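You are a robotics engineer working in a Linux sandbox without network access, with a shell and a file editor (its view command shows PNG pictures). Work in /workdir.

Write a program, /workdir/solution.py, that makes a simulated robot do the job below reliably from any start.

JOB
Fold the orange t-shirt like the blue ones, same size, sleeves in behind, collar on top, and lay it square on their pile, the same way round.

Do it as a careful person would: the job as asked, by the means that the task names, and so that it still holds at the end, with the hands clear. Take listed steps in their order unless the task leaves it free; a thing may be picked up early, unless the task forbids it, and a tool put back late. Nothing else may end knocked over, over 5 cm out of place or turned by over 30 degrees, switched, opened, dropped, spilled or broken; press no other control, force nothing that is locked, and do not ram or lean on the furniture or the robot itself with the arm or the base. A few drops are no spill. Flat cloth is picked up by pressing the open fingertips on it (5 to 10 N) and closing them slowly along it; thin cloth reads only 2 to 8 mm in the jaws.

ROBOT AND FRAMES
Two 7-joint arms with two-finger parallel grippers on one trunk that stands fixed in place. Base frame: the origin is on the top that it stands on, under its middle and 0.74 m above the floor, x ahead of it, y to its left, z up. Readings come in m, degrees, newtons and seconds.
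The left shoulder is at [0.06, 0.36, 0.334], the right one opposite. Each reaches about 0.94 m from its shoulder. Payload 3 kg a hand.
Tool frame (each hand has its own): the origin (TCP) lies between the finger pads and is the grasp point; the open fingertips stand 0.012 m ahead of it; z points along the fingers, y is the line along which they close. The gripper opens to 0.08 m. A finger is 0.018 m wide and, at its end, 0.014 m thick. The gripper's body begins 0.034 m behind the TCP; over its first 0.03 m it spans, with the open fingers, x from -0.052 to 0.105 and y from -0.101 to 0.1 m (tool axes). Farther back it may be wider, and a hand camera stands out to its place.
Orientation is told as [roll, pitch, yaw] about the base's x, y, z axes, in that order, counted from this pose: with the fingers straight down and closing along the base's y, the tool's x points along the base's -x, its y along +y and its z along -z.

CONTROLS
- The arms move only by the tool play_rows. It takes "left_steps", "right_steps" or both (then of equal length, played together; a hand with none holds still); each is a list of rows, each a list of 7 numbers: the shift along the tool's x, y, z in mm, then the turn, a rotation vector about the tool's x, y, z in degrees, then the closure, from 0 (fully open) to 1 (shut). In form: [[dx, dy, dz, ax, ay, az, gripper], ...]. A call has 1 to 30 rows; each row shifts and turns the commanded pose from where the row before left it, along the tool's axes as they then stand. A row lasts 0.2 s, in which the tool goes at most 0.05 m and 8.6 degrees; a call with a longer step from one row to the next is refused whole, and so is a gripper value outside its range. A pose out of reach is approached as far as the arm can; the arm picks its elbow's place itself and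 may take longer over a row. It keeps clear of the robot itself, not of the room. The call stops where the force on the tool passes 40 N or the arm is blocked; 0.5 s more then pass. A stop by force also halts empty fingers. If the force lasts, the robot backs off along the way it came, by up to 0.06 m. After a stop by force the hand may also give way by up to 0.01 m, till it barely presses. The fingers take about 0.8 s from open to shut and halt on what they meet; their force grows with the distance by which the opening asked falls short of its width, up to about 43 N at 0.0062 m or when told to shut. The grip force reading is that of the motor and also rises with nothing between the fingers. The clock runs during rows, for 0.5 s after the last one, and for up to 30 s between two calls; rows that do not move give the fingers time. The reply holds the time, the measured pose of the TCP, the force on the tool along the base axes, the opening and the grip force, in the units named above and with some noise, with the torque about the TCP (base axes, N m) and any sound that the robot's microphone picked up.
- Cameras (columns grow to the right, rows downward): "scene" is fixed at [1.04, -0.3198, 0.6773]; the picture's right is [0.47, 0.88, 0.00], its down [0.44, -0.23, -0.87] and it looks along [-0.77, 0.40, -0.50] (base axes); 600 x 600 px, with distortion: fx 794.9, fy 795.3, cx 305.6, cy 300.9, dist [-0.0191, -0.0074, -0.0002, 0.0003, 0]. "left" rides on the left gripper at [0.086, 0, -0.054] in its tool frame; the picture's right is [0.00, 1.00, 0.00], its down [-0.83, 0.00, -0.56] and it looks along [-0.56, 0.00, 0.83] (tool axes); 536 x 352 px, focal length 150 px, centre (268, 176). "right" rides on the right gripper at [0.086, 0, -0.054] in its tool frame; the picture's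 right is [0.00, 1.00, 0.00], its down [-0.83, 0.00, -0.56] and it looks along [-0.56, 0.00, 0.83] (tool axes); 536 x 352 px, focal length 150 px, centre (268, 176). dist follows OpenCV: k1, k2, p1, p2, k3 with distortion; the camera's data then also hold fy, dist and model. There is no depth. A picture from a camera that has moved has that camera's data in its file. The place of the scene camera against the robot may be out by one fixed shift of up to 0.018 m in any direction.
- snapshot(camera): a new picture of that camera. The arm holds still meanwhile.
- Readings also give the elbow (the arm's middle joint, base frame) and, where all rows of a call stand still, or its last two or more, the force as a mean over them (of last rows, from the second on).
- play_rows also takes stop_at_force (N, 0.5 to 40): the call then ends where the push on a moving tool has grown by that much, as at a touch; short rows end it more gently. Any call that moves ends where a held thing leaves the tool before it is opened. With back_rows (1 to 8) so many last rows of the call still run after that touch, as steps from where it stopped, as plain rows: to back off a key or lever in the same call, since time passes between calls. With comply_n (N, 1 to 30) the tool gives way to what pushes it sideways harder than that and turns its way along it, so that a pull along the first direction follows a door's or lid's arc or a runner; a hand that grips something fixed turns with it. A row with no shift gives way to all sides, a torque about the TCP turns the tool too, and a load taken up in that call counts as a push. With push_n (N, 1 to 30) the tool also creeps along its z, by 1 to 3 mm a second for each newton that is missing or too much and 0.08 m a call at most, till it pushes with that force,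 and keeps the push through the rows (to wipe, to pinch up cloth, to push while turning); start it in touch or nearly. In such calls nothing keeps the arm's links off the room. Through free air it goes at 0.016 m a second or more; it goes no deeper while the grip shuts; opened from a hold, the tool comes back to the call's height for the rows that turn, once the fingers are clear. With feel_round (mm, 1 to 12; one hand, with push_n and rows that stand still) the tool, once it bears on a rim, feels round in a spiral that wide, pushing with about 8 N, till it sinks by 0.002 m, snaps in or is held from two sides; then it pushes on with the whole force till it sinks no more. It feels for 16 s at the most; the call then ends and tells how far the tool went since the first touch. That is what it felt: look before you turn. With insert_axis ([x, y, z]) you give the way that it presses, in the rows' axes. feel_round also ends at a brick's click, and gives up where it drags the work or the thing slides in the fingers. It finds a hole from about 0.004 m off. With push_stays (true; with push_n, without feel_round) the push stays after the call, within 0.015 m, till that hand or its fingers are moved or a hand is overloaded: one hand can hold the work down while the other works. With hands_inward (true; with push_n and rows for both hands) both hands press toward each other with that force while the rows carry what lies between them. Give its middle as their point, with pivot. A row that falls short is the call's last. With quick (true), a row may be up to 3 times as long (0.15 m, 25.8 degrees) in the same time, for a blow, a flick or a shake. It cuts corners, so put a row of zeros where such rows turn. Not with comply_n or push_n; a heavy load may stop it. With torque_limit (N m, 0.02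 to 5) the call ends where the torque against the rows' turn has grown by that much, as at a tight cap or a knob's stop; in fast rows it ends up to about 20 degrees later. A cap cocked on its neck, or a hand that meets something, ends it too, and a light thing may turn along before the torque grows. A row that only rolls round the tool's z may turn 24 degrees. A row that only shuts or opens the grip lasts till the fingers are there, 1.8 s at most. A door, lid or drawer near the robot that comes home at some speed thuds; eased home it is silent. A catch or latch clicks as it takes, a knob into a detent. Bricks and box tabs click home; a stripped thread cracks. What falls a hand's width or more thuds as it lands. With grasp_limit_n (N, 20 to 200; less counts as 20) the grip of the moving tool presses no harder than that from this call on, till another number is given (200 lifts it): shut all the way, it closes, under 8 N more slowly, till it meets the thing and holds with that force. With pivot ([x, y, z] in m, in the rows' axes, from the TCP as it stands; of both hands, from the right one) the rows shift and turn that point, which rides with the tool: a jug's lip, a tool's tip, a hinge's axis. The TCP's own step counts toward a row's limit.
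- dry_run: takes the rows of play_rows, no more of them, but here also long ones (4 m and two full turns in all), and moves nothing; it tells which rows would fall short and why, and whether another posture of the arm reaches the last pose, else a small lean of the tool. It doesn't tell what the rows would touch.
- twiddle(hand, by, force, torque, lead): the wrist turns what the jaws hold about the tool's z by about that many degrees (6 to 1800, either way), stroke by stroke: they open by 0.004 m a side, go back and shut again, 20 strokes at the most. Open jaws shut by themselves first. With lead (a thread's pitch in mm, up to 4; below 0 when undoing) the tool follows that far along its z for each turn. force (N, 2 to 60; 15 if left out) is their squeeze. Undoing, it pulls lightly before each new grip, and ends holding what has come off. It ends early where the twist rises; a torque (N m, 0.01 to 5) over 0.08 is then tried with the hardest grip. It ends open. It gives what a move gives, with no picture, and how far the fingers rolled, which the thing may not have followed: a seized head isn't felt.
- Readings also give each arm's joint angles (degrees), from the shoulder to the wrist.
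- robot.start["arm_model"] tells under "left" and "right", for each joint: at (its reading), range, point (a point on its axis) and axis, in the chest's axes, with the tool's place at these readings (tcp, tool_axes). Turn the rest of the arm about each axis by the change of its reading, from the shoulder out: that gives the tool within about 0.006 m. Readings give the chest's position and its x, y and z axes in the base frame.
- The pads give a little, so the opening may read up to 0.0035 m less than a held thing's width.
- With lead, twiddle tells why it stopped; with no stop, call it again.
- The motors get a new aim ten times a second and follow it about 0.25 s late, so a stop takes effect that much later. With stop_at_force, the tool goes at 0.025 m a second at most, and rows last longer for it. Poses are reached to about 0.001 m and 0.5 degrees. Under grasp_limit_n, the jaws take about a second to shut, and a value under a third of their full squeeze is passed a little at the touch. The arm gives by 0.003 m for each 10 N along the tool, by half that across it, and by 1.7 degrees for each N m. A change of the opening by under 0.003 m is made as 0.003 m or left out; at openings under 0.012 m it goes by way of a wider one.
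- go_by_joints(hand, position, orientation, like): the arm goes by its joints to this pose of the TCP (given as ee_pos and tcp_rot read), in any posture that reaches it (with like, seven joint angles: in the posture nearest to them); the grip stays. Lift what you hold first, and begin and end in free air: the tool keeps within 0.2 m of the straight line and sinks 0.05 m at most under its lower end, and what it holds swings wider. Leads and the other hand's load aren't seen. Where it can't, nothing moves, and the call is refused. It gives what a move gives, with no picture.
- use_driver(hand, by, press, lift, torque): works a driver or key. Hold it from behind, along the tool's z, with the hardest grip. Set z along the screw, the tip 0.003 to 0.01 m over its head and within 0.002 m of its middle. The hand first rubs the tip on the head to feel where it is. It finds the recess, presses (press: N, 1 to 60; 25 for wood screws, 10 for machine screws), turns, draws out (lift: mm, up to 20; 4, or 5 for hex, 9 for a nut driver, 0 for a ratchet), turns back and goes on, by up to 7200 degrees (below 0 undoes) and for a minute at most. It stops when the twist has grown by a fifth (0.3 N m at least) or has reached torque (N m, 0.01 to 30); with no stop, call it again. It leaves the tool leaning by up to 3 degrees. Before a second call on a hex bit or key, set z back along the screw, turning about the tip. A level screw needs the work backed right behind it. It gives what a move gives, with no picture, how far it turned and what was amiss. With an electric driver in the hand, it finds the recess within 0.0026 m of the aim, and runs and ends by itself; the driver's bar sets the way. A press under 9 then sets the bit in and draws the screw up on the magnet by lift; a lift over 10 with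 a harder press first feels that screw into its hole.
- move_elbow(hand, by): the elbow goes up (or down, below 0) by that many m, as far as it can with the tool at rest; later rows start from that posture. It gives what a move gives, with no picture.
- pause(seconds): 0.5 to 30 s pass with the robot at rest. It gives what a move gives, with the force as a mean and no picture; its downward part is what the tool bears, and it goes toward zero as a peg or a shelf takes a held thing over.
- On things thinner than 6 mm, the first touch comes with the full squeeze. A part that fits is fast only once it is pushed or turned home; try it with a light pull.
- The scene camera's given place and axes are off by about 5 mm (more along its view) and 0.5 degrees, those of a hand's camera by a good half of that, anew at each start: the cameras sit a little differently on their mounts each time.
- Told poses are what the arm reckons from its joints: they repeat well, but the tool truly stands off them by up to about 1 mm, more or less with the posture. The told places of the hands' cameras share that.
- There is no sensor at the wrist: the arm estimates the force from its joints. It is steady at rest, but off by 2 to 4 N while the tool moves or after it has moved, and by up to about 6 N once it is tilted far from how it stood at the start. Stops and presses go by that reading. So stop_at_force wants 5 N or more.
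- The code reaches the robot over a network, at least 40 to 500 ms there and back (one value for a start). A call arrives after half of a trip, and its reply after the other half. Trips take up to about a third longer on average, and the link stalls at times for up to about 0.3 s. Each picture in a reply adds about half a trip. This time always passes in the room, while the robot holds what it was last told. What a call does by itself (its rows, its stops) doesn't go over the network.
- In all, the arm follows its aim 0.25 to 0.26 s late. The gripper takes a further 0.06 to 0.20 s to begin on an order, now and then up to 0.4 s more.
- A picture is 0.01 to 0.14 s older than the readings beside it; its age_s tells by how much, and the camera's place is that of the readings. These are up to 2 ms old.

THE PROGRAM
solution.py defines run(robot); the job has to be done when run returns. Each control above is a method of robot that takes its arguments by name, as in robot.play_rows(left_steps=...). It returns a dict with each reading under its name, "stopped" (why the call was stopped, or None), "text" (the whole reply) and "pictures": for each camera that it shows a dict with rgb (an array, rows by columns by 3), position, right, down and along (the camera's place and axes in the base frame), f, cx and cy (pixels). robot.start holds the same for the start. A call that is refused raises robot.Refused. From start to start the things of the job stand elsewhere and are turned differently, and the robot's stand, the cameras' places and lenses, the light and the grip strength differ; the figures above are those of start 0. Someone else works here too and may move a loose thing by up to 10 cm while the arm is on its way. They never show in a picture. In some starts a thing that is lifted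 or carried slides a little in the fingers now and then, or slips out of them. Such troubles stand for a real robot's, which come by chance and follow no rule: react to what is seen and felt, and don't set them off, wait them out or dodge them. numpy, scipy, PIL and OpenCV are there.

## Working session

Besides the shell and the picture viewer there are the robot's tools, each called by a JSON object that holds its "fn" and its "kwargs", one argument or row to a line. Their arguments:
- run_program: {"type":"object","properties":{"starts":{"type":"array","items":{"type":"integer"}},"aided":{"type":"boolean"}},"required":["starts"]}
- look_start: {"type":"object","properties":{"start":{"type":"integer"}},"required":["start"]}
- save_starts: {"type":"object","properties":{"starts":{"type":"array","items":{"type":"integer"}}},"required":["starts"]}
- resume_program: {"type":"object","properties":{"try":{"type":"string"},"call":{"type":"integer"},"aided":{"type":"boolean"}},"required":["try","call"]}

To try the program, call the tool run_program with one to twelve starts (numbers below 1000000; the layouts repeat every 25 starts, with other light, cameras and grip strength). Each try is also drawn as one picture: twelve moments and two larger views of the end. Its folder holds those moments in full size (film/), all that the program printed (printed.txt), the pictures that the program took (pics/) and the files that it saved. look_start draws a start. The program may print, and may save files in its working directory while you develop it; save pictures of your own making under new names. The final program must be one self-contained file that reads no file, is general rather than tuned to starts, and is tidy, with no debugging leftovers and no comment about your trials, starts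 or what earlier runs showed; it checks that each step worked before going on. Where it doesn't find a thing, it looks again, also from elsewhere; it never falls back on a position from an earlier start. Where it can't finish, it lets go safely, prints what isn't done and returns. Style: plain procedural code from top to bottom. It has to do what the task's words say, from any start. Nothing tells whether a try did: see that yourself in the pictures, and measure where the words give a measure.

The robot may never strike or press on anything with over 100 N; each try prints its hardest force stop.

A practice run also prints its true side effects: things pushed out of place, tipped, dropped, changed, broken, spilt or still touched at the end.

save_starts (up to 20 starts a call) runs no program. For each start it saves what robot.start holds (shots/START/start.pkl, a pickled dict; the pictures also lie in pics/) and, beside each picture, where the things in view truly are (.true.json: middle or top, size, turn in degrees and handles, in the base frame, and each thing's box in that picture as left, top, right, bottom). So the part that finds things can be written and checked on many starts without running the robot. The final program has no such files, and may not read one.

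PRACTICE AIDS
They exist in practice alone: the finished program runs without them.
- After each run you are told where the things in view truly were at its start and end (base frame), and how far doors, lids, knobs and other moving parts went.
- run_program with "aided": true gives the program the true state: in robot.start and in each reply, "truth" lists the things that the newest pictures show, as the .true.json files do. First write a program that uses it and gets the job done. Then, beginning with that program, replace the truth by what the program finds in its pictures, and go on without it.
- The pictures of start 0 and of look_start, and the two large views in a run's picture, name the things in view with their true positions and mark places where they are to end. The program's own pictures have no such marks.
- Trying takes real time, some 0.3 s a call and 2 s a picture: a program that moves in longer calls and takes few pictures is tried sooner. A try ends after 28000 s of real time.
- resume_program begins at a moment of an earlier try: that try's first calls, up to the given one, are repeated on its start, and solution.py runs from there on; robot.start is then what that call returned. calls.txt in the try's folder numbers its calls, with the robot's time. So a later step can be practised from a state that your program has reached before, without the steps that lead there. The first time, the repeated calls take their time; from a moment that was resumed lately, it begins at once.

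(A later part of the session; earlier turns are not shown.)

```bash
cd /workdir; cat src/p2_move.py
```

```text
# ---------------------------------------------------------------- moving the arms
# A pose is [x, y, z, yaw, lean toward x, lean toward y, closure]; a stage holds a pose for one or both hands.

def on_table(along, across):
    """Base coordinates of a place along the table from the robot, and across it from the front edge."""
    return place(world["table"], np.stack([across, along], -1))


def closure(opening):
    return 1 - opening / 0.08


def axes(pose):
    lean = Rotation.from_rotvec([-pose[5], pose[4], 0], degrees=True)
    return (lean * Rotation.from_euler("z", pose[3], degrees=True)).as_matrix() @ DOWN


def take_measured_pose(hand):
    turn = Rotation.from_euler("xyz", world["reply"][hand + "_tcp_rot"], degrees=True)
    up = turn.apply([0, 0, 1])
    lean = unit(heading(up)) * np.degrees(np.arccos(min(up[2], 1.0)))
    yaw = heading((Rotation.from_rotvec([lean[1], -lean[0], 0], degrees=True) * turn).apply([1, 0, 0]))
    world[hand] = np.r_[world["reply"][hand + "_ee_pos"], wrap(yaw, world[hand][3]), lean, world[hand][6]]


def arm_line(hand, pose):
    """Hand, flange, wrist and elbow of an arm that keeps its elbow up."""
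    fingers = axes(pose)[:, 2]
    flange = pose[:3] - 0.207 * fingers - SHOULDER[hand]
    out = np.r_[unit(heading(flange)), 0]
    offset = out - (out @ fingers) * fingers
    wrist = flange - 0.088 * offset / np.linalg.norm(offset)
    span = np.linalg.norm(wrist)
    bend = np.arccos(np.clip((0.3266 ** 2 + span ** 2 - 0.3928 ** 2) / (2 * 0.3266 * span), -1, 1))
    tilt = np.arctan2(wrist @ out, wrist[2]) - bend
    elbow = 0.3266 * (np.sin(tilt) * out + [0, 0, np.cos(tilt)])
    return SHOULDER[hand] + np.array([flange + 0.03 * fingers, flange, wrist, elbow])


def behind(elbow):
    """How far the left elbow stands behind its shoulder, toward the wall."""
    return (elbow - SHOULDER["left"])[:2] @ unit(world["table"][2])


def room(hand, pose):
    """How far the arm is from being folded up or stretched, and the left elbow from the wall behind it."""
    wrist, elbow = arm_line(hand, pose)[2:]
    span = np.linalg.norm(wrist - SHOULDER[hand])
    return min(span - 0.25, 0.70 - span, 0.09 - behind(elbow) if hand == "left" else 1)


def between_arms(stage):
    """The least distance between the middle lines of both arms, less what the thick forearms need more."""
    lines = [arm_line(hand, stage[hand]) for hand in HANDS]
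    left, right = (np.vstack([line[:2], np.linspace(line[2], line[3], 9)]) for line in lines)
    more = np.r_[0, 0, np.full(9, FOREARM)]
    return np.min(np.linalg.norm(left[:, None] - right, axis=-1) - more[:, None] - more)


def lowest(pose, opening=0.055):
    """The lowest height of the TCP at which neither fingers nor hand bear on the table or the pile."""
    tips = [(x, y, 0.012) for x in (-0.009, 0.009) for y in np.linspace(-1, 1, 5) * (opening / 2 + 0.016)]
    parts = np.vstack([tips, UNDERSIDE]) @ axes(pose).T
    over_pile = off_pile(pose[:2] + parts[:, :2]) < 0.012 if "pile" in world else 0
    return np.max(PILE_TOP * over_pile - parts[:, 2]) + 0.0015


def reaching(hand, xy, z, yaw, grip=1, lean=(0, 0)):
    """The pose at this place, clear of the pile, that leans no more than the arm needs."""
    out = np.asarray(xy) - SHOULDER[hand][:2]
    way = unit(heading(out)) * (1 if np.linalg.norm(out) < 0.6 else -1)
    poses = [np.r_[xy, z, yaw, lean + more * way, grip] for more in range(0, 52, 2)]
    pose = next((pose for pose in poses if room(hand, pose) >= 0), max(poses, key=lambda pose: room(hand, pose)))
    return changed(pose, z=max(z, lowest(pose) + 0.006))


def eased(stage):
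    """The stage with the hands leaning no more than it takes to reach and to keep the arms apart."""
    start = {hand: reaching(hand, pose[:2], pose[2], pose[3], pose[6], pose[4:6]) for hand, pose in stage.items()}
    if len(stage) == 1 or between_arms(start) > APART:
        return start

    def leaning(leans):
        return {hand: np.r_[pose[:4], lean, pose[6]] for hand, lean in zip(HANDS, leans.reshape(2, 2)) for pose in [start[hand]]}

    def faults(leans):
        poses = leaning(leans)
        lacking = [APART + 0.003 - between_arms(poses)] + [-room(hand, pose) for hand, pose in poses.items()]
        lacking += [lowest(pose) + 0.003 - pose[2] for pose in poses.values()]
        return np.r_[(leans - np.r_[stage["left"][4:6], stage["right"][4:6]]) / 30, 300 * np.maximum(lacking, 0)]

    poses = leaning(optimize.least_squares(faults, np.r_[start["left"][4:6], start["right"][4:6]], x_scale=10, max_nfev=25).x)
    return {hand: changed(pose, z=max(pose[2], lowest(pose) + 0.002)) for hand, pose in poses.items()}


def changed(pose, xy=None, z=None, grip=None):
    return np.r_[pose[:2] if xy is None else xy, pose[2] if z is None else z, pose[3:6], pose[6] if grip is None else grip]


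def as_rows(path):
    steps = {}
    for hand in path[0]:
        poses = [world[hand]] + [stage[hand] for stage in path]
        steps[hand + "_steps"] = [
            np.r_[1000 * axes(old).T @ (new - old)[:3], Rotation.from_matrix(axes(old).T @ axes(new)).as_rotvec(degrees=True),
                  np.clip(new[6], 0, 1)].tolist() for old, new in zip(poses, poses[1:])]
    return steps


def divide(stages, step):
    """The stages cut into rows, and the number of the stage that each row belongs to."""
    now = {hand: world[hand] for hand in HANDS if any(hand in stage for stage in stages)}
    path, owners = [], []
    for number, stage in enumerate(stages):
        change = {hand: stage.get(hand, now[hand]) - now[hand] for hand in now}
        count = max(max(np.linalg.norm(c[:3]) / step, (abs(c[3]) + np.linalg.norm(c[4:6])) / 8.4) for c in change.values())
        count = max(1, int(np.ceil(count)))
        path += [{hand: now[hand] + change[hand] * (k + 1) / count for hand in now} for k in range(count)]
        owners += [number] * count
        now = path[-1]
    return path, owners


def in_reach(stages):
    path = divide(stages, 0.2)[0]
    path = path[(len(path) - 1) % 2::2] if len(path) > 30 else path
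    try:
        text = world["robot"].dry_run(**as_rows(path[:30]))["text"]
    except world["robot"].Refused:
        return False
    log("dry", text[:230])  # DEBUG
    return "fall short" not in text


def safe_rows(path):
    """How many of these rows may be played in one go: only a few while the left elbow nears the wall.

    An elbow that has swung toward the wall is first raised back over its arm.
    """
    if "left" not in path[0]:
        return len(path)
    back = np.array([behind(arm_line("left", stage["left"])[3]) for stage in [world] + path])
    nearing = np.flatnonzero((back[1:] > 0.05) & (back[1:] > back[:-1] + 0.001))
    if not len(nearing) or nearing[0] > 3:
        return nearing[0] if len(nearing) else len(path)
    if behind(world["reply"]["left_elbow"]) > max(0.07, back[0] + 0.025):
        world["reply"] = world["robot"].move_elbow(hand="left", by=0.2)
        log("ELBOW", world["reply"]["left_elbow"], world["reply"]["left_joint angles"])  # DEBUG
    back += max(0, behind(world["reply"]["left_elbow"]) - back[0])
    return next((count for count in range(min(4, len(path))) if back[count + 1] > max(0.165, back[0])), min(4, len(path)))


def move(stages, step=0.045):
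    """Go through the stages in straight lines, as nearly as the arms can; tell whether the last was reached."""
    while stages:
        path, owners = divide(stages, step)
        count = safe_rows(path[:30])
        if count == 0:
            log("ABORT for elbow")  # DEBUG
            return False
        reply = world["reply"] = world["robot"].play_rows(**as_rows(path[:count]))
        world.update(path[count - 1])
        log("move t", reply["clock"], *[(h[0], reply[h + "_ee_pos"], np.round(world[h][3:6]).tolist(), reply[h + "_wrist_force"], reply[h + "_opening"]) for h in path[0]], "elb %.2f/%.2f" % (reply["left_elbow"][1] - reply["left_elbow"][0], 0.3 + 1.414 * behind(arm_line("left", world["left"])[3])), "j", *[np.round(reply[h + "_joint angles"]).astype(int)[[0, 1, 2, 6]].tolist() for h in HANDS], "ap %.3f" % between_arms(world), [l for l in reply["text"].split("\n") if not l.startswith(("left_", "right_", "chest", "clock", "left joints", "right joints", "hardest", "stops so"))])  # DEBUG
        astray = max(np.linalg.norm(reply[hand + "_ee_pos"] - world[hand][:3]) for hand in path[0])
        if reply["stopped"] or "out of reach" in reply["text"] or astray > 0.012:
            for hand in path[0]:
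                take_measured_pose(hand)
            misses = [max(np.linalg.norm((stage[hand] - world[hand])[:3]) for hand in stage) for stage in path[:count]]
            stages = stages[owners[np.argmin(misses)] + 1:]
            if min(misses) > (0.025 if stages else 0.012) or "out of reach" not in reply["text"] or "leant" in reply["text"]:
                log("ABORT")  # DEBUG
                return False
        else:
            stages = stages[owners[count]:] if count < len(path) else []
    return True


def rise(height=0.12):
    low = [hand for hand in HANDS if world[hand][2] < height]
    if low:
        move([{hand: raised(hand, world[hand], height) for hand in low}])


def photo(hand):
    picture = dict(world["robot"].snapshot(camera=hand)["pictures"][hand])
    picture["opening"] = world["reply"][hand + "_opening"]
    world["n"] = world.get("n", 0) + 1  # DEBUG
    pickle.dump({"pic": picture, "table": world["table"], "pile": world.get("pile")}, open("v%03d_%s_%s.pkl" % (world["n"], hand, world.get("tag", "")), "wb"))  # DEBUG
    log("photo", world["n"], hand, world.get("tag", ""))  # DEBUG
    return picture


def scene(tag):  # DEBUG
    world["n"] = world.get("n", 0) + 1  # DEBUG
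    pickle.dump({"pic": dict(world["robot"].snapshot(camera="scene")["pictures"]["scene"])}, open("v%03d_scene_%s.pkl" % (world["n"], tag), "wb"))  # DEBUG
# DEBUG
# DEBUG
def step_aside(hand):
    """Take the hand out of the other's way and view, by its joints where its shoulder has become twisted."""
    along, across, turn, mirror = (0.84, 0.22, 225, -1) if hand == "left" else (0.2, -0.38, 45, 1)
    pose = np.r_[on_table(along, across), 0.33, world["table"][2] - turn, 0, 0, 0]
    if np.linalg.norm((pose - world[hand])[:3]) > 0.01:
        move([{hand: pose}])
    if twisted(hand):
        shoulder = mirror * heading(pose[:2] - SHOULDER[hand][:2])
        try:
            world["reply"] = world["robot"].go_by_joints(
                hand=hand, position=pose[:3].tolist(), orientation=[0, 0, pose[3]],
                like=[shoulder, 25, 0, 90, 0, 65, shoulder - mirror * pose[3]])
            take_measured_pose(hand)
        except world["robot"].Refused:
            log("REFUSED")  # DEBUG
        log("UNWIND", hand, world["reply"]["clock"], world["reply"][hand + "_joint angles"], world["reply"]["stopped"])  # DEBUG


def twisted(hand):
    return abs(world["reply"][hand + "_joint angles"][2]) > 55


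def look(hand, xy, height):
    """A picture from this height straight above xy, or from as near to that as the arm gets."""
    yaw = world["table"][2] - (0 if hand == "right" else 225)
    for share in np.linspace(0, 1, 11):
        spot = xy + share * (on_table(0.35, 0.15) - xy)
        pose = np.r_[spot + 0.062 * unit(yaw), height - 0.08, yaw, 20 * unit(yaw), 0]
        if room(hand, pose) >= 0:
            break
    rise()
    step_aside("left" if hand == "right" else "right")
    if twisted(hand):
        step_aside(hand)
    move([{hand: pose}])
    return photo(hand)


def look_at_pile():
    """Find the pile anew; tell whether it was found."""
    spots = [world["pile"]["frame"][:2]] if "pile" in world else []
    for spot in spots + [on_table(along, 0.25) for along in (0.55, 0.7, 0.4)]:
        for _ in range(2):
            picture = look("left", spot, 0.4)
            pile = find_pile(picture)
            if pile and np.linalg.norm(pile["frame"][:2] - spot) < 0.08:
                world["pile"] = pile
                log("pile", pile["frame"], pile["length"], pile["width"])  # DEBUG
                return True
            rgb, seen = redraw(picture, PILE_TOP)
            blue = largest(is_blue(rgb) & seen)
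            if area(blue) < 0.003:
                break
            spot = GRID[blue].mean(0)
    return False


def look_at_shirt(spot, height=0.5, thickness=0.004):
    """The shirt seen whole from above: first from over spot, then from elsewhere; None if it is not found."""
    for spot in [spot] + [on_table(along, 0.22) for along in (0.3, 0.5, 0.15)]:
        for _ in range(2):
            shirt = find_shirt(look("right", spot, height), thickness)
            if shirt is None:
                break
            if shirt["whole"]:
                return shirt
            spot, height = GRID[shirt["mask"]].mean(0), 0.53
    return None


# ---------------------------------------------------------------- touching the cloth

def touch_poses(hand, spots, yaw, opening, leans=(0, 10, -10, 20), turns=(0, 20, -20)):
    """The poses, best first, in which both fingertips would bear on the table or both on top of the pile."""
    found = []
    for (rank, xy), turn, lean in itertools.product(enumerate(spots), turns, leans):
        pose = np.r_[xy, 0, yaw + turn, lean * unit(yaw + turn), closure(opening)]
        pose[2] = lowest(pose, opening)
        on_top = off_pile(xy + np.outer([1, -1], unit(yaw + turn + 90)) * (opening / 2 + 0.007)).max() < -0.008
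        if pose[2] - PILE_TOP * on_top > 0.017 or local(world["table"], xy)[0] < 0.008 or np.linalg.norm(xy) < 0.08:
            continue
        if min(room(hand, pose), room(hand, changed(pose, z=pose[2] + 0.04))) > -0.004:
            found.append((rank + abs(turn) / 15 + abs(lean) / 12, pose))
    return [pose for _, pose in sorted(found, key=lambda entry: entry[0])]


def raised(hand, pose, z):
    return reaching(hand, pose[:2], z, pose[3], pose[6], pose[4:6])


def come_over(options):
    """Bring the hands over the first of their touch poses that the arms can reach together, and give these."""
    pairs = sorted(itertools.product(*(enumerate(poses) for poses in options.values())), key=lambda pair: sum(k for k, _ in pair))
    pairs = (dict(zip(options, (pose for _, pose in pair))) for pair in pairs[:2000])
    pairs = list(itertools.islice((pair for pair in pairs if len(pair) == 1 or between_arms(pair) > APART), 12))
    if not pairs:
        return None
    rise()
    for hand in HANDS:
        if hand not in options:
            step_aside(hand)
    high = eased({hand: changed(pose, z=0.17) for hand, pose in pairs[0].items()})
    for hand in HANDS[::-1]:
        if hand in high:
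            move([{hand: high[hand]}])
    for low in pairs:
        over = eased({hand: changed(pose, z=pose[2] + 0.09) for hand, pose in low.items()})
        if in_reach([over, low]):
            return low if move([over]) else None
    return None


def press(low, force, thickness):
    """Sink in small steps till each hand bears on the cloth with this force or is at its lowest."""
    move([{hand: changed(pose, z=pose[2] + thickness + above) for hand, pose in low.items()} for above in (0.035, 0.02, 0.01)])
    free = {hand: world["reply"][hand + "_wrist_force"][2] for hand in low}
    left_to_go = {hand: world["reply"][hand + "_ee_pos"][2] - pose[2] for hand, pose in low.items()}
    sink = {hand: left_to_go[hand] - thickness for hand in low}
    while sink:
        move([{hand: changed(world[hand], z=world[hand][2] - by) for hand, by in sink.items()}], step=0.005)
        left_to_go = {hand: left_to_go[hand] - by for hand, by in sink.items()}
        sink = {hand: min(0.002, rest) for hand, rest in left_to_go.items()
                if rest > 0.0005 and world["reply"][hand + "_wrist_force"][2] - free[hand] < force}
        if world["reply"]["stopped"]:
            sink = {hand: by for hand, by in sink.items() if hand + " hand" not in world["reply"]["text"]}


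def holding(hands):
    return all(world["reply"][hand + "_opening"] > 0.0009 for hand in hands)


def let_go(opening=0.05):
    shut = [hand for hand in HANDS if world[hand][6] > closure(opening)]
    if shut:
        move([{hand: changed(world[hand], grip=closure(opening)) for hand in shut}])


def still_there(shirt, low):
    """Whether the hands over their spots see the cloth as it was seen before."""
    for hand, pose in low.items():
        rgb, seen = redraw(photo(hand), surface(GRID) + 0.006)
        near = seen & (np.linalg.norm(GRID - pose[:2], axis=-1) < 0.045)
        now, before = is_orange(rgb) & near, shirt["mask"] & near
        log("still there", hand, float((now & before).sum() / max(1, (now | before).sum())))  # DEBUG
        if (now & before).sum() < 0.5 * (now | before).sum():
            return False
    return True


def pinch(low, thickness=0.003):
    """Pick up the cloth under the hands; where one gets none, let go again and tell so."""
    press(low, 4.0, thickness)
    for _ in range(3):
        if move([{hand: changed(world[hand], grip=1) for hand in low}]):
            break
        move([{hand: changed(world[hand], z=world[hand][2] + 0.001, grip=closure(0.03)) for hand in low}])
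    if holding(low) and all(world["reply"][hand + "_opening"] < 0.025 for hand in low):
        return True
    let_go()
    return False


def slide(low, ways, thickness):
    """Press the open hands on the cloth and push it along their ways (hand: list of (xy, yaw))."""
    press(low, 3.0, thickness)
    stages = [{hand: np.r_[xy, world[hand][2], yaw, world[hand][4:]] for hand, (xy, yaw) in zip(ways, goals)}
              for goals in zip(*ways.values())]
    move(stages, step=0.02)


def both(middle, along, gap, z, splay=(0, 0), tilt=0):
    """A stage with the shut hands gap apart round middle; along is the heading from the right to the left."""
    way, lean = unit(along), tilt * unit(along - 90)
    return eased({"left": np.r_[middle + gap / 2 * way, z, along - 180, lean + splay[0] * way, 1],
                  "right": np.r_[middle - gap / 2 * way, z, along, lean - splay[1] * way, 1]})


def carry(frame, gap, way, splay=(0, 0), step=0.035, tilt=0):
    """Take both hands along a way of points (a, z) on the axis of a frame, the left hand on the frame's right."""
    points = np.vstack([along_path(way, step - 0.001), way[-1]])[1:]
    return move([both(place(frame, (a, 0)), frame[2] - 90, gap, z, splay, tilt) for a, z in points], step=0.045)
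```

```bash
cd /workdir; cat src/p3_spread.py src/p4_fold.py src/p9_run.py; echo ------; cat src/x5.py; echo -----; cat src/_exp.py; cat dev/mk.py
```

```text
# ---------------------------------------------------------------- spreading the shirt

def free_lane(reach, across):
    """How far along the table a thing may lie that reaches so far toward the pile at these places across it."""
    along = np.arange(0.1, 0.33 + reach, 0.005)
    blocked = off_pile(on_table(*np.meshgrid(along, across))).min(0) <= 0
    return along[np.argmax(blocked)] - reach if blocked.any() else 0.33


def hands_for(first, second):
    """The two places as (right hand's, left hand's), or None if the arms would have to cross."""
    for right, left in ((first, second), (second, first)):
        if 8 < heading(left - right) < 165 and np.linalg.norm(left - right) > 0.2:
            return right, left
    return None


def choose_corners(shirt, flat, held):
    """Pairs of corners to lift the shirt by, best first, each with the kind of hold that it gives."""
    rim, across = outline(shirt["mask"]), world["table"][2]
    choices = []
    if flat is not None:
        ab = local(flat, rim)
        hem = {side: rim[np.argmax(side * ab[:, 1] - ab[:, 0])] for side in (1, -1)}
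        facing = flat[2] if shirt["print"] is not None else flat[2] + 180
        if abs(wrap(facing - across)) < 45:
            side = 1 if abs(wrap(flat[2] - across)) < 90 else -1
            choices.append((3, hem[side], rim[np.argmax(side * ab[:, 1] + 0.6 * ab[:, 0])], "side"))
        choices.append((2, hem[1], hem[-1], "hem"))
    for first, second in itertools.combinations(corners(shirt["mask"]), 2):
        score = hem_score(shirt, first, second)
        if held is not None and local(world["table"], [first, second])[:, 0].min() < held:
            score -= 0.3
        if score > 0.66 and area(shirt["mask"]) > 0.05:
            choices.append((1 + score, first, second, "hem"))
        choices.append((np.linalg.norm(second - first), first, second, "tips"))
    choices.sort(key=lambda choice: -choice[0])
    log("choices", *[np.r_[c[0], c[1], c[2]] for c in choices[:3]])  # DEBUG
    return [(*hands_for(first, second), hold) for _, first, second, hold in choices if hands_for(first, second)]


def corner_poses(shirt, right, left, inset):
    options = {}
    for hand, corner, other in (("left", left, right), ("right", right, left)):
        spots = [pinch_spot(shirt["mask"], corner, other, inset + more) for more in (0, 0.01, 0.02)]
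        options[hand] = touch_poses(hand, spots, heading(left - right) - 180 * (hand == "left"), 0.055)
    return options


def push_into_the_open(shirt):
    """Slide the shirt toward the place where both hands get at it best."""
    depth = depth_in(shirt["mask"]) - 1 * (off_pile(GRID) < 0.06)
    spot = GRID[np.unravel_index(np.argmax(depth), depth.shape)]
    shift = on_table(free_lane(0.18, (0.05, 0.15, 0.25)), 0.17) - GRID[shirt["mask"]].mean(0)
    shift *= min(1, 0.12 / np.linalg.norm(shift))
    low = come_over({"right": touch_poses("right", [spot], 90, 0.06, (0,))})
    if low:
        slide(low, {"right": [(spot + shift, low["right"][3])]}, 0.016)


def stretch(middle, along, gap, z):
    """Draw the hands apart till the cloth between them is just taut; give their distance."""
    def pull():
        return (np.array(world["reply"]["right_wrist_force"]) - world["reply"]["left_wrist_force"])[:2] @ unit(along)

    slack = np.clip(pull(), -2, 2)
    while gap < 0.5 and holding(HANDS):
        gap += 0.016
        if not move([both(middle, along, gap, z)]):
            break
        log("pull", gap, pull() - slack)  # DEBUG
        if pull() - slack > 6:
            return gap - 0.008
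    return gap


def lay_out(hold):
    """Lift what the hands hold, pull it taut and trail it across the table to the front edge.

    Held by two tips, the shirt only needs to show its lower end, which is laid beside the pile.
    """
    across = world["table"][2]
    gap = max(0.2, np.linalg.norm((world["left"] - world["right"])[:2]) - 0.005)
    middle, high = on_table(0.27, 0.2), 0.5
    rise(0.13)
    move([both(middle, across - 90, gap, high)])
    gap = stretch(middle, across - 90, gap, high)
    scene("hang")  # DEBUG
    if hold == "tips":
        lane = max(free_lane(0.21, (0.1, 0.15, 0.2, 0.25)), gap / 2 + 0.02)
        way = [(0.31, 0.47), (0.28, 0.4), (0.15, 0.27), (0.05, 0.19), (0.075, 0.13), (0.07, 0.07)]
    else:
        lane = max(free_lane(0.26, (0.3, 0.35, 0.4)), 0.295, gap / 2 + 0.13)
        way = [(0.465, 0.46), (0.405, 0.39), (0.23, 0.205), (0.045, 0.021)]
    frame = np.r_[on_table(lane, 0), across]
    log("lane", float(lane), hold, gap)  # DEBUG
    move([both(place(frame, (way[0][0], 0)), across - 90, gap, way[0][1])])
    scene("start")  # DEBUG
    carry(frame, gap, way)
    let_go()


def spread():
    """Lay the shirt flat on its front with the hem at the table's edge; give what is seen and its frame."""
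    held, inset, pushed = None, 0.021, False
    for _ in range(10):
        world["tag"] = "spread"  # DEBUG
        shirt = look_at_shirt(on_table(0.29, 0.23))
        if shirt is None:
            return None
        frame, agreed = fit_flat(shirt["mask"])
        log("shirt", area(shirt["mask"]), shirt["print"], frame, float(agreed))  # DEBUG
        flat = frame if agreed > 0.8 else None
        if flat is not None and shirt["print"] is None and abs(wrap(frame[2] - world["table"][2])) < 20:
            return shirt, frame
        if world.get("lays", 0) >= LAYS: return None  # DEBUG
        for right, left, hold in choose_corners(shirt, flat, held)[:5 if pushed else 1]:
            low = come_over(corner_poses(shirt, right, left, inset))
            log("spots", right, left, hold, low)  # DEBUG
            if low:
                break
        else:
            push_into_the_open(shirt)
            pushed = True
            continue
        world["tag"] = "raw_hover"  # DEBUG
        if not still_there(shirt, low):
            continue
        if pinch(low):
            lay_out(hold)
            held, inset, pushed = None if hold == "hem" else 0.1, 0.021, False
            world["lays"] = world.get("lays", 0) + 1  # DEBUG
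        else:
            inset += 0.01
    return None


# ---------------------------------------------------------------- folding

def sleeve_tip(mask, frame, side):
    """The place (a, b) of the shirt's outermost point on this side, above its waist."""
    ab = local(frame, outline(mask))
    ab = ab[ab[:, 0] > 0.18]
    return ab[np.argmax(side * ab[:, 1])]


def side_poses(mask, frame, side):
    """Touch poses for the left hand on the sleeve's end and the right one on the hem's corner."""
    tip, sleeve, hem = sleeve_tip(mask, frame, side), [], []
    for inset, share in sorted(itertools.product((0.02, 0.035, 0.05, 0.065), (0.5, 0.25, 0.8)), key=lambda p: p[0] + abs(p[1] - 0.5) / 9):
        b = tip[1] - side * inset
        sleeve.append((np.interp(share, (0, 1), span(mask, frame, b, 0.23, 0.42)), b))
    for inset in (0.013, 0.023, 0.033):
        b = side * (side_at(mask, frame, 0.035, side) - inset)
        hem.append((span(mask, frame, b - side * 0.015, -0.04, 0.1)[0] + 0.025, b))
    sleeve, hem = ([place(frame, ab) for ab in spots if np.isfinite(ab).all()] for spots in (sleeve, hem))
    return {"left": touch_poses("left", sleeve, frame[2] - 180, 0.04, turns=(0, 20, -20, -45, -70)),
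            "right": touch_poses("right", hem, frame[2], 0.04)}


def fold_side(shirt, frame, side, line):
    """Turn sleeve and side over onto the back, about a line this far from the shirt's middle."""
    low = come_over(side_poses(shirt["mask"], frame, side))
    log("side", side, line, low)  # DEBUG
    if low is None or not pinch(low):
        return False
    stages = []
    for turn in np.linspace(0, np.pi, 11)[1:]:
        stage = {}
        for hand, pose in low.items():
            a, b = local(frame, pose[:2])
            radius = side * b - line - SIDE_SHORT
            z = pose[2] + (0.021 - pose[2]) * turn / np.pi + 0.8 * radius * np.sin(turn)
            stage[hand] = reaching(hand, place(frame, (a, b - side * radius * (1 - np.cos(turn)))), z, pose[3])
        stages.append(stage)
    move(stages)
    held = holding(HANDS)
    let_go(0.04)
    return held


def draw_in(frame, line, by):
    """Slide the shirt toward the robot with both hands on its folded side."""
    spots = {"left": place(frame, (0.28, 0.04 - line)), "right": place(frame, (0.085, 0.04 - line))}
    low = come_over({"left": touch_poses("left", [spots["left"]], frame[2] - 180, 0.04),
                     "right": touch_poses("right", [spots["right"]], frame[2], 0.04)})
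    if low:
        shift = by * unit(world["table"][2] + 90)
        slide(low, {hand: [(pose[:2] + shift, pose[3])] for hand, pose in low.items()}, 0.005)


def fold_sides(shirt, frame):
    """Fold both sides in to the pile's width, the near one first; give what is seen then, or None."""
    line = world["pile"]["width"] / 2 - 0.007
    if not fold_side(shirt, frame, -1, line):
        return None
    world["tag"] = "first"  # DEBUG
    look_at_shirt(place(frame, (0.21, 0)), 0.45)  # DEBUG
    wanted = np.clip(min(free_lane(0.2, (0.02, 0.06)), free_lane(0.15, (0.1, 0.2, 0.3, 0.4))), 0.17, 0.2)
    by = local(world["table"], place(frame, (0.2, 0)))[1] - wanted
    for _ in range(3):
        draw_in(frame, line, by)
        world["tag"] = "near"  # DEBUG
        shirt = look_at_shirt(place(frame, (0.21, -by)), 0.45)
        if shirt is None:
            return None
        frame, agreed = fit_flat(shirt["mask"], [frame[2]], (1,))
        near = [side_at(shirt["mask"], frame, a, -1) for a in (0.04, 0.12, 0.2, 0.28, 0.36)]
        lane = local(world["table"], place(frame, (0.2, 0)))[1]
        log("near edge", np.array(near), frame, float(agreed), "lane", lane, float(wanted), "tip", sleeve_tip(shirt["mask"], frame, 1))  # DEBUG
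        if lane < wanted + 0.025 and all(side_poses(shirt["mask"], frame, 1).values()):
            break
        by = max(lane - wanted, 0.025)
    if not fold_side(shirt, frame, 1, (3 * line - np.mean(near)) / 2):
        return None
    world["tag"] = "strip"  # DEBUG
    return look_at_shirt(place(frame, (0.21, 0)), 0.45, 0.008)


def end_poses(mask, frame, width, inset, opening):
    """Touch poses for both hands on the corners at the low end of a frame's axis, which lies amid the cloth."""
    options = {}
    for hand, side in zip(HANDS, (1, -1) if 0 < wrap(frame[2] - 90) else (-1, 1)):
        b = side * max(0.066, width / 2 - 0.022)
        spots = [place(frame, (span(mask, frame, b, -0.26, 0)[0] + inset + more, b)) for more in (0, 0.01, 0.02)]
        yaw = wrap(frame[2] - 90) % 180 - 180 * (hand == "left")
        options[hand] = touch_poses(hand, spots, yaw, opening, (-6, -3, -9, 0, -12, 6), (0,))
    return options


def grasp_frame():
    """The frame between the hands, with the left one on its right, their distance and their outward leans."""
    line = (world["left"] - world["right"])[:2]
    splay = world["left"][4:6] @ unit(heading(line)), -world["right"][4:6] @ unit(heading(line))
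    return np.r_[(world["left"] + world["right"])[:2] / 2, heading(line) + 90], np.linalg.norm(line), splay


def fold_in_half(strip):
    """Bring the hem up to the shoulders; give what is seen then, or None."""
    frame, length, width = box(strip["mask"], world["table"][2])
    log("strip", frame, length, width, area(strip["mask"]) / length / width, np.array([[side_at(strip["mask"], frame, a, s) for a in (-0.18, -0.1, 0, 0.08, 0.15)] for s in (-1, 1)]))  # DEBUG
    low = come_over(end_poses(strip["mask"], frame, width, 0.003, 0.05))
    log("half", low)  # DEBUG
    if low is None or not pinch(low, 0.005):
        return None
    hem, gap, splay = grasp_frame()
    hem[2] = frame[2]
    carry(hem, gap, [(0, 0.02), (-0.01, 0.1), (-0.02, 0.2)], splay)
    world["tag"] = "raw_up"  # DEBUG
    rgb, seen = redraw(photo("left"), 0.008)
    cloth = largest(is_orange(rgb) & seen & (np.abs(local(hem, GRID)[..., 1]) < 0.15))
    if not holding(HANDS) or not cloth.any():
        carry(hem, gap, [(-0.02, 0.2), (0, 0.04)], splay)
        let_go()
        return None
    top = local(hem, GRID[cloth])[:, 0].max()
    end = top - max(0.04, 2 * world["pile"]["length"] - length + HALF_SHORT)
    log("top", top, end)  # DEBUG
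    carry(hem, gap, [(-0.02, 0.2), (end - 0.19, 0.185), (end - 0.09, 0.125), (end - 0.025, 0.065), (end, 0.035)], splay, 0.03)
    let_go(0.04)
    world["tag"] = "packet"  # DEBUG
    return look_at_shirt(place(hem, (top - 0.11, 0)), 0.38, 0.015)


def turn_packet(packet):
    """Slide and turn the packet till its folded end lies ready for both hands; give what is seen and its frame."""
    frame = box(packet["mask"], world["table"][2])[0]
    goal = np.r_[on_table(0.25, 0.19), world["table"][2] - 100]
    while off_pile(goal[:2]) < 0.165 and local(world["table"], goal[:2])[1] > 0.15:
        goal[:2] += 0.005 * unit(world["table"][2] + 90)
    for _ in range(3):
        turn = wrap(goal[2] - frame[2], -90)
        log("packet", frame, box(packet["mask"], frame[2])[1:], "goal", goal, turn)  # DEBUG
        if abs(turn) < 30 and np.linalg.norm(frame[:2] - goal[:2]) < 0.04:
            return packet, frame
        yaw = wrap(2 * (frame[2] + 90), 2 * (140 - turn / 2)) / 2
        low = come_over({"right": touch_poses("right", [frame[:2]], yaw, 0.08, (0,))[:1]})
        if low is None:
            return None
        slide(low, {"right": [(goal[:2], low["right"][3]), (goal[:2], low["right"][3] + turn)]}, 0.016)
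        world["tag"] = "turned"  # DEBUG
        packet = look_at_shirt(goal[:2], 0.38, 0.015)
        if packet is None:
            return None
        frame = box(packet["mask"], frame[2] + 0.88 * turn)[0]
    return None


def onto_pile(fold, gap, splay):
    """Carry the hanging packet to the pile's collar end, turning it on the way, and trail it toward the front."""
    pile = world["pile"]["frame"].copy()
    pile[2] = wrap(pile[2], world["table"][2])
    start, goal = np.r_[fold[:2], wrap(fold[2], 180), 0], np.r_[place(pile, (-0.04, 0)), pile[2], TILT]
    way = np.array([(-0.04, 0.275), (0.125, 0.255), (0.13, 0.225), (0.095, 0.18), (-0.045, 0.055), (-0.082, 0.03)]) + [0, PILE_TOP]
    if not move([both(frame[:2], frame[2] - 90, gap, 0.32, splay, frame[3]) for frame in np.linspace(start, goal, 9)]):
        return False
    if not carry(pile, gap, way[:2], splay, tilt=TILT):
        return False
    scene("over")  # DEBUG
    return carry(pile, gap, way[1:], splay, tilt=TILT)


def stack(packet, frame):
    """Lift the packet by its folded end and lay it on the pile, collar first, so that it turns face up."""
    low = come_over(end_poses(packet["mask"], frame, box(packet["mask"], frame[2])[2], 0.007, 0.06))
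    log("stack", low)  # DEBUG
    if low is None or not pinch(low, 0.009):
        return False
    fold, gap, splay = grasp_frame()
    gap += 0.004
    carry(fold, gap, [(0, 0.02), (0, 0.08), (-0.05, 0.17), (-0.08, 0.28)], splay, 0.045)
    onto_pile(grasp_frame()[0], gap, splay)
    let_go(0.04)
    return True


def begin(robot):
    """Take stock of the hands, the table and the pile; tell whether both of these were found."""
    world.clear()
    world.update(robot=robot, reply=robot.start, table=np.array([0.0, 0.0, 135.0]))
    if "left_ee_pos" not in robot.start: world["reply"] = robot.pause(seconds=0.5)  # DEBUG
    for hand, yaw in zip(HANDS, (-90, 90)):
        world[hand] = np.r_[0, 0, 0, yaw, 0, 0, max(0, closure(world["reply"][hand + "_opening"]))]
        take_measured_pose(hand)
    world["table"] = np.r_[0.388 * unit(-45), 135]
    table = find_table(look("right", on_table(0.29, 0.23), 0.5))
    log("table", table)
    world["table"] = table
    return look_at_pile()


LAYS = 5
TILT = 30
SIDE_SHORT = 0.007
HALF_SHORT = 0.025
def run(robot):
    begin(robot)
    flat = spread()
    strip = flat and fold_sides(*flat)
    packet = strip and fold_in_half(strip)
    turned = packet and turn_packet(packet)
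    if turned and stack(*turned):
        world["tag"] = "end"
        end = find_shirt(look("left", world["pile"]["frame"][:2], 0.4), 0.012)
        f, l, w = box(end["mask"], world["pile"]["frame"][2])
        log("END", local(world["pile"]["frame"], f[:2]), f[2] - world["pile"]["frame"][2], l, w)
------
def drag(frame, b, goal):
    low = come_over({"right": touch_poses("right", [place(frame, (0.24, b))], frame[2] - 90, 0.08, (0,), (0,))})
    slide(low, {"right": [(place(goal, (0.24, b)), low["right"][3] + goal[2] - frame[2])]}, 0.005)

def turn_over(frame, spots, goal_b, short):
    low = come_over({"right": touch_poses("right", [place(frame, ab) for ab in spots], frame[2], 0.04, (0,))})
    pinch(low)
    pose = low["right"]
    a, b = local(frame, pose[:2])
    radius = abs(goal_b - b) / 2
    move([{"right": reaching("right", place(frame, (short, b)) * 0 + place(frame, (a + (short - a) * turn / np.pi, b + (goal_b - b) * (1 - np.cos(turn)) / 2)), pose[2] + (0.021 - pose[2]) * turn / np.pi + 0.8 * radius * np.sin(turn), pose[3])} for turn in np.linspace(0, np.pi, 11)[1:]])
    let_go(0.04)

def see(tag, frame):
    world["tag"] = tag
    return look_at_shirt(place(frame, (0.21, 0)), 0.45)

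def run(robot):
    resume(robot)
    world["tag"] = "s0"
    shirt = find_shirt(photo("right"), 0.004)
    frame = fit_flat(shirt["mask"], [135])[0]
    line = 0.0875
    for side, lane in ((-1, 0.39), (1, 0.2)):
        goal = np.r_[on_table(lane, 0.035), 135]
        drag(frame, 0.02 if side < 0 else -0.045, goal)
        shirt = see("s_drag", goal)
        mask = shirt["mask"]
        frame, agreed = fit_flat(mask, [135], (side,))
        tip = sleeve_tip(mask, frame, side)
        b = tip[1] - side * 0.02
        a = np.mean(span(mask, frame, b, 0.23, 0.42))
        hem_b = side * (side_at(mask, frame, 0.035, side) - 0.013)
        hem_a = span(mask, frame, hem_b - side * 0.015, -0.04, 0.1)[0] + 0.025
        log("FIT", frame, agreed, tip, hem_a, hem_b, np.array([side_at(mask, frame, a, -side) for a in (0.04, 0.12, 0.2, 0.28, 0.36)]))
        order = [((a, b), "s_sleeve"), ((hem_a, hem_b), "s_hem")]
        for (aa, bb), tag in order[::ORDER]:
            turn_over(frame, [(aa, bb)], 2 * side * (line + 0.007) - bb, aa)
            shirt = see(tag, frame)
        log("EDGES", np.array([[side_at(shirt["mask"], frame, a, s) for a in (0.04, 0.12, 0.2, 0.28, 0.36)] for s in (-1, 1)]))
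ORDER = -1
-----

def resume(robot):
    world.clear()
    world.update(robot=robot, reply=robot.pause(seconds=0.5), table=np.array([0.28072139213105946, -0.28072139213105946, 135.0]))
    world["pile"] = dict(frame=np.array([0.615941162109375, 0.34876470947265625, 129.09385681152344]), length=0.22605072021484376, width=0.18651365661621094)
    for hand, yaw in zip(HANDS, (-90, 90)):
        world[hand] = np.r_[0, 0, 0, yaw, 0, 0, max(0, closure(world["reply"][hand + "_opening"]))]
        take_measured_pose(hand)


def finish():
    world["tag"] = "end"
    picture = look("left", world["pile"]["frame"][:2], 0.4)
    rgb, seen = redraw(picture, 0.052)
    f, l, w = box(largest(is_orange(rgb) & seen), world["pile"]["frame"][2])
    log("END", local(world["pile"]["frame"], f[:2]), f[2] - world["pile"]["frame"][2], l, w)
    for t in world["robot"].snapshot(camera="left").get("truth", []):
        log("TRUTH", t)

def drag(frame, b, goal):
    low = come_over({"right": touch_poses("right", [place(frame, (0.24, b))], frame[2] - 90, 0.08, (0,), (0,))})
    slide(low, {"right": [(place(goal, (0.24, b)), low["right"][3] + goal[2] - frame[2])]}, 0.005)

def turn_over(frame, spots, goal_b, short):
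    low = come_over({"right": touch_poses("right", [place(frame, ab) for ab in spots], frame[2], 0.04, (0,))})
    pinch(low)
    pose = low["right"]
    a, b = local(frame, pose[:2])
    radius = abs(goal_b - b) / 2
    move([{"right": reaching("right", place(frame, (short, b)) * 0 + place(frame, (a + (short - a) * turn / np.pi, b + (goal_b - b) * (1 - np.cos(turn)) / 2)), pose[2] + (0.021 - pose[2]) * turn / np.pi + 0.8 * radius * np.sin(turn), pose[3])} for turn in np.linspace(0, np.pi, 11)[1:]])
    let_go(0.04)

def see(tag, frame):
    world["tag"] = tag
    return look_at_shirt(place(frame, (0.21, 0)), 0.45)

def run(robot):
    resume(robot)
    world["tag"] = "s0"
    shirt = find_shirt(photo("right"), 0.004)
    frame = fit_flat(shirt["mask"], [135])[0]
    line = 0.0875
    for side, lane in ((-1, 0.39), (1, 0.2)):
        goal = np.r_[on_table(lane, 0.035), 135]
        drag(frame, 0.02 if side < 0 else -0.045, goal)
        shirt = see("s_drag", goal)
        mask = shirt["mask"]
        frame, agreed = fit_flat(mask, [135], (side,))
        tip = sleeve_tip(mask, frame, side)
        b = tip[1] - side * 0.02
        a = np.mean(span(mask, frame, b, 0.23, 0.42))
        hem_b = side * (side_at(mask, frame, 0.035, side) - 0.013)
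        hem_a = span(mask, frame, hem_b - side * 0.015, -0.04, 0.1)[0] + 0.025
        log("FIT", frame, agreed, tip, hem_a, hem_b, np.array([side_at(mask, frame, a, -side) for a in (0.04, 0.12, 0.2, 0.28, 0.36)]))
        order = [((a, b), "s_sleeve"), ((hem_a, hem_b), "s_hem")]
        for (aa, bb), tag in order[::ORDER]:
            turn_over(frame, [(aa, bb)], 2 * side * (line + 0.007) - bb, aa)
            shirt = see(tag, frame)
        log("EDGES", np.array([[side_at(shirt["mask"], frame, a, s) for a in (0.04, 0.12, 0.2, 0.28, 0.36)] for s in (-1, 1)]))
ORDER = -1
import sys,pickle,glob,subprocess,numpy as np
# mk.py RUNDIR tag expfile : builds solution.py for a resume; prints the call number of that picture
d,tag,exp=sys.argv[1:4]; k=int(sys.argv[4]) if len(sys.argv)>4 else 0
f=sorted(glob.glob(f'/workdir/runs/{d}/v*{tag}.pkl'))[k]; D=pickle.load(open(f,'rb')); n=int(f.split('/v')[-1][:3])
snaps=[l.split()[0] for l in open(f'/workdir/runs/{d}/calls.txt') if 'snapshot' in l]
p=D['pile']
head=f'''
def resume(robot):
    world.clear()
    world.update(robot=robot, reply=robot.pause(seconds=0.5), table=np.array({D['table'].tolist()}))
    world["pile"] = dict(frame=np.array({p['frame'].tolist()}), length={float(p['length'])}, width={float(p['width'])})
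    for hand, yaw in zip(HANDS, (-90, 90)):
        world[hand] = np.r_[0, 0, 0, yaw, 0, 0, max(0, closure(world["reply"][hand + "_opening"]))]
        take_measured_pose(hand)


def finish():
    world["tag"] = "end"
    picture = look("left", world["pile"]["frame"][:2], 0.4)
    rgb, seen = redraw(picture, 0.052)
    f, l, w = box(largest(is_orange(rgb) & seen), world["pile"]["frame"][2])
    log("END", local(world["pile"]["frame"], f[:2]), f[2] - world["pile"]["frame"][2], l, w)
    for t in world["robot"].snapshot(camera="left").get("truth", []):
        log("TRUTH", t)

'''
open('/workdir/src/_exp.py','w').write(head+open('/workdir/src/'+exp).read())
subprocess.run(['/workdir/src/build.sh','_exp.py']); print(f,'call',snaps[n-1])
```

{"fn": "resume_program", "kwargs": {
  "try": "runs/040_start38",
  "call": 70
}}

```text
start 38: the program ran to its end; ended at 260 s after 101 calls; force stops 0; side effects: none; picture: runs/043_start38/film.png
truly, at the start (base frame, m): orange t-shirt middle [0.424, 0.089, 0.026], its own corners (two of the hem, then the upper outer ends) [[0.419, 0.107, 0.001], [0.391, 0.047, 0.001], [0.373, 0.008, 0.005], [0.448, 0.184, 0.001]], the middle of its top edge [0.329, 0.024, 0.001], 24% lying open; folded blue t-shirt middle [0.619, 0.354, 0.031], turned 40.0 degrees; folded blue t-shirt middle [0.622, 0.37, 0.01], turned 37.0 degrees
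truly, at the end (base frame, m): orange t-shirt middle [0.254, 0.062, 0.009], its own corners (two of the hem, then the upper outer ends) [[0.418, -0.054, 0.013], [0.369, -0.097, 0.01], [0.207, 0.113, 0.012], [0.164, 0.104, 0.033]], the middle of its top edge [0.103, 0.197, 0.002], 51% lying open; folded blue t-shirt middle [0.619, 0.354, 0.031], turned 40.0 degrees; folded blue t-shirt middle [0.622, 0.37, 0.01], turned 37.0 degrees
```

```bash
cd /workdir; python3 dev/sheet.py 043 's_|s0' 0.0025 3 ; grep -E "FIT|EDGES|ABORT" runs/043_start38/log.txt; cat dev/sheet.py
```

```text
ABORT
ABORT
ABORT
ABORT
ABORT
FIT [0.519, -0.022, 127.551] 1.0 [0.315, -0.229] 0.032 -0.129 [0.151, 0.146, 0.138, 0.153, 0.1]
ABORT
ABORT
ABORT
ABORT
ABORT
ABORT
ABORT
EDGES [[0.087, 0.087, 0.078, 0.082, 0.082], [0.153, 0.146, 0.138, 0.153, 0.099]]
FIT [0.413, -0.099, 136.535] 0.968 [0.319, 0.23] 0.03 0.14 [0.096, 0.098, 0.103, 0.1, 0.094]
EDGES [[0.091, 0.089, 0.088, 0.081, 0.071], [0.101, 0.095, 0.096, 0.097, 0.094]]
import sys,os,re
sys.path.insert(0,'/workdir/dev')
from viz import *
# usage: sheet.py run tagregex res [maxcols] [starts...]  -> my/a.png ; one row per start; table frame (up = away from edge, right = +u)
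run,rx,res=sys.argv[1],sys.argv[2],float(sys.argv[3]); mc=int(sys.argv[4]) if len(sys.argv)>4 else 4
u0,u1,v0,v1=[float(x) for x in os.environ.get('WIN','0.0,0.66,-0.43,0.15').split(',')]
dirs=[f'/workdir/runs/{run}_start{s}' for s in sys.argv[5:]] or sorted(glob.glob(f'/workdir/runs/{run}_start*'),key=lambda d:int(d.split('start')[-1]))
ims=[]
for d in dirs:
    fs=[f for f in sorted(glob.glob(d+'/v*.pkl')) if re.search(rx,os.path.basename(f))]
    sel=os.environ.get('SEL')
    if sel: fs=eval('fs[%s]'%sel)
    row=[]
    for f in fs:
        p=load(f); w=int((u1-u0)/res)
        if 'raw' in f or 'scene' in f:
            im=p['rgb'][...,::-1]; im=cv2.resize(im,(w,int(w*im.shape[0]/im.shape[1])),interpolation=cv2.INTER_AREA)
        else:
            O=(u0+u1)/2*unit(45); im=frame(p,O,135,v0,v1,(u1-u0)/2,res,float(os.environ.get('Z',0.004)),0)
            for gu in np.arange(np.ceil(u0/0.1)*0.1,u1,0.1):
                for gv in np.arange(np.ceil(v0/0.1)*0.1,v1,0.1):
                    cv2.drawMarker(im,(int(round((gu-u0)/res)),int(round((v1-gv)/res))),(255,255,255),cv2.MARKER_CROSS,5,1)
        im=np.ascontiguousarray(im); cv2.putText(im,d.split('_')[-1][5:]+' '+os.path.basename(f)[1:-4],(4,14),0,0.45,(255,255,255),1); row.append(im)
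    if not os.environ.get('FLOW') and row:
        while len(row)%mc: row.append(np.zeros_like(row[0]))
    ims+=row
cv2.imwrite('/workdir/my/a.png',tile(ims,mc))
```

View /workdir/my/a.png

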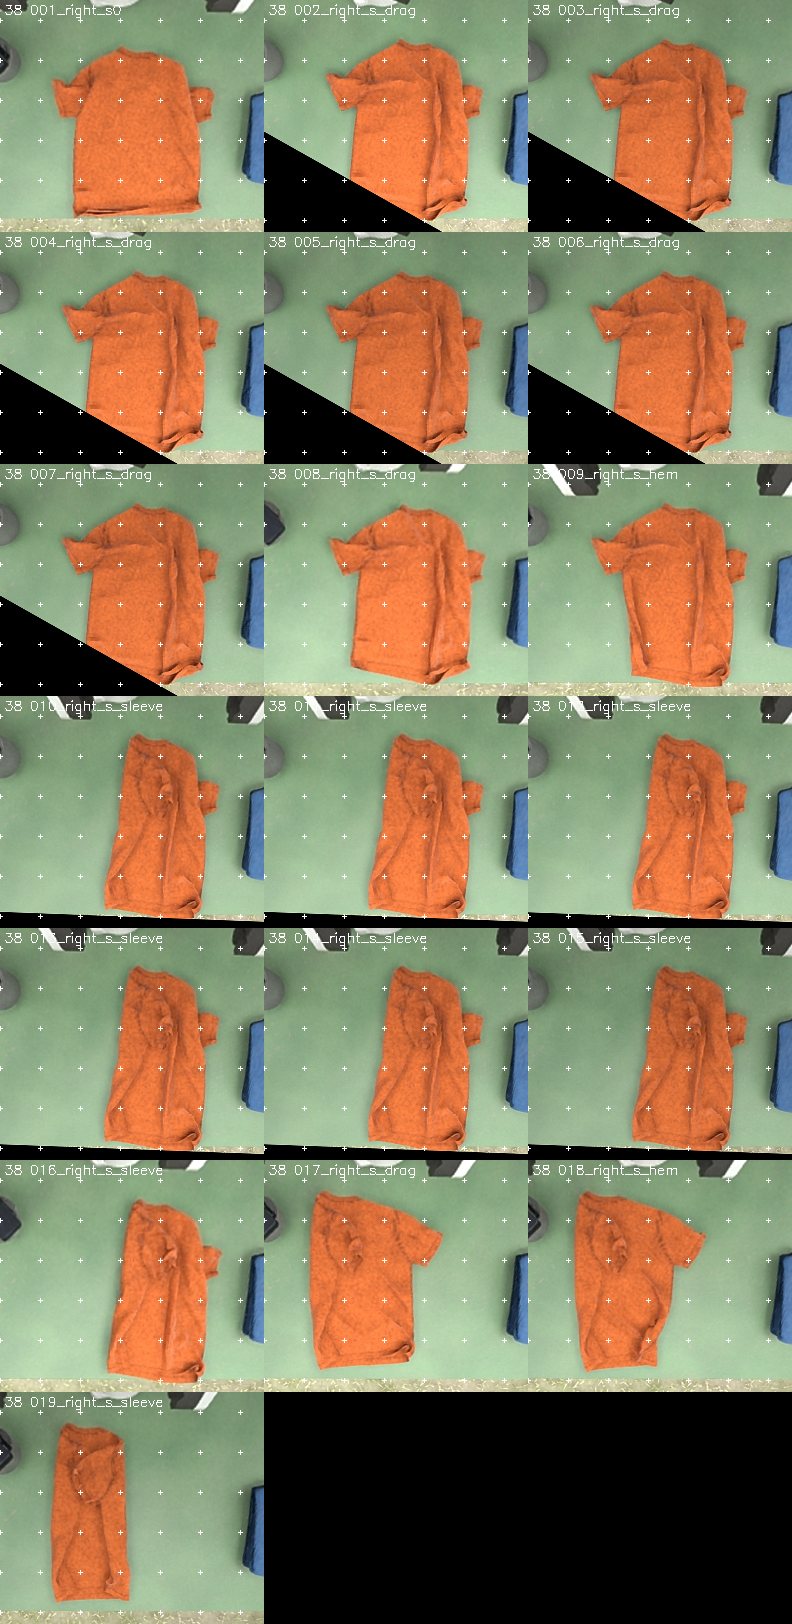

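```bash
cd /workdir; grep -B1 ABORT runs/043_start38/log.txt | cut -c1-420 | head -30
```

```text
move t 138.5 ('r', [0.3504, 0.21, 0.2958], [135.0, -14.0, 14.0], [-0.7, 0.7, -0.5], 0.0775) elb 0.14/0.14 j [-6, 21, -4, -100] [40, 24, 32, -29] ap 0.148 ['right hand out of reach, approached as far as the arm can: row 1 (row 1: the arm would meet the other arm; short by 0.038 m and 7.0 degrees)']
ABORT
--
move t 139.9 ('r', [0.3504, 0.21, 0.2957], [135.0, -14.0, 14.0], [-0.7, 0.7, -0.6], 0.0775) elb 0.14/0.14 j [-6, 21, -4, -100] [40, 24, 32, -29] ap 0.196 ['right hand out of reach, approached as far as the arm can: row 1 (row 1: the arm would meet the other arm; short by 0.037 m and 5.0 degrees)']
ABORT
--
move t 141.4 ('r', [0.3504, 0.21, 0.2957], [135.0, -14.0, 14.0], [-0.7, 0.7, -0.5], 0.0775) elb 0.14/0.14 j [-6, 21, -4, -100] [40, 24, 32, -29] ap 0.148 ['right hand out of reach, approached as far as the arm can: row 1 (row 1: the arm would meet the other arm; short by 0.039 m and 7.0 degrees)']
ABORT
--
move t 142.9 ('r', [0.3504, 0.21, 0.2957], [135.0, -14.0, 14.0], [-0.7, 0.8, -0.6], 0.0775) elb 0.14/0.14 j [-6, 21, -4, -100] [40, 24, 32, -29] ap 0.126 ['right hand out of reach, approached as far as the arm can: row 1 (row 1: the arm would meet the other arm; short by 0.042 m and 7.0 degrees)']
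ABORT
--
move t 144.4 ('r', [0.3504, 0.21, 0.2957], [135.0, -14.0, 14.0], [-0.7, 0.8, -0.6], 0.0775) elb 0.14/0.14 j [-6, 21, -4, -100] [40, 24, 32, -29] ap 0.148 ['right hand out of reach, approached as far as the arm can: row 1 (row 1: the arm would meet the other arm; short by 0.039 m and 7.0 degrees)']
ABORT
--
move t 166.8 ('r', [0.3539, 0.1747, 0.3541], [135.0, -14.0, 14.0], [0.0, 0.5, -0.3], 0.0798) elb 0.14/0.14 j [-6, 21, -4, -100] [31, 18, 41, -56] ap 0.143 ['right hand out of reach, approached as far as the arm can: row 8 (row 8: the arm would meet the other arm; short by 0.023 m and 1.0 degrees)']
ABORT
--
move t 194.8 ('r', [0.3504, 0.1965, 0.3083], [135.0, -14.0, 14.0], [-0.6, -0.4, 0.1], 0.073) elb 0.14/0.14 j [-6, 21, -4, -100] [37, 21, 35, -54] ap 0.143 ['right hand out of reach, approached as far as the arm can: row 5 (row 5: the arm would meet the other arm; short by 0.02 m and 2.0 degrees)']
ABORT
--
move t 196.8 ('r', [0.3504, 0.1967, 0.3082], [135.0, -14.0, 14.0], [-0.5, -0.4, 0.0], 0.08) elb 0.14/0.14 j [-6, 21, -4, -100] [37, 21, 35, -54] ap 0.150 ['right hand out of reach, approached as far as the arm can: row 1 (row 1: the arm would meet the other arm; short by 0.036 m and 1.0 degrees)']
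ABORT
--
move t 198.3 ('r', [0.3498, 0.1955, 0.3095], [135.0, -14.0, 14.0], [0.4, 0.3, -0.1], 0.08) elb 0.14/0.14 j [-6, 21, -4, -100] [37, 21, 35, -54] ap 0.196 ['right hand out of reach, approached as far as the arm can: row 1 (row 1: the arm would meet the other arm; short by 0.04 m and 1.0 degrees)']
ABORT
--
move t 199.7 ('r', [0.3498, 0.1956, 0.3095], [135.0, -14.0, 14.0], [0.4, 0.3, 0.0], 0.08) elb 0.14/0.14 j [-6, 21, -4, -100] [37, 21, 35, -54] ap 0.150 ['right hand out of reach, approached as far as the arm can: row 1 (row 1: the arm would meet the other arm; short by 0.036 m and 1.0 degrees)']
ABORT
--
```

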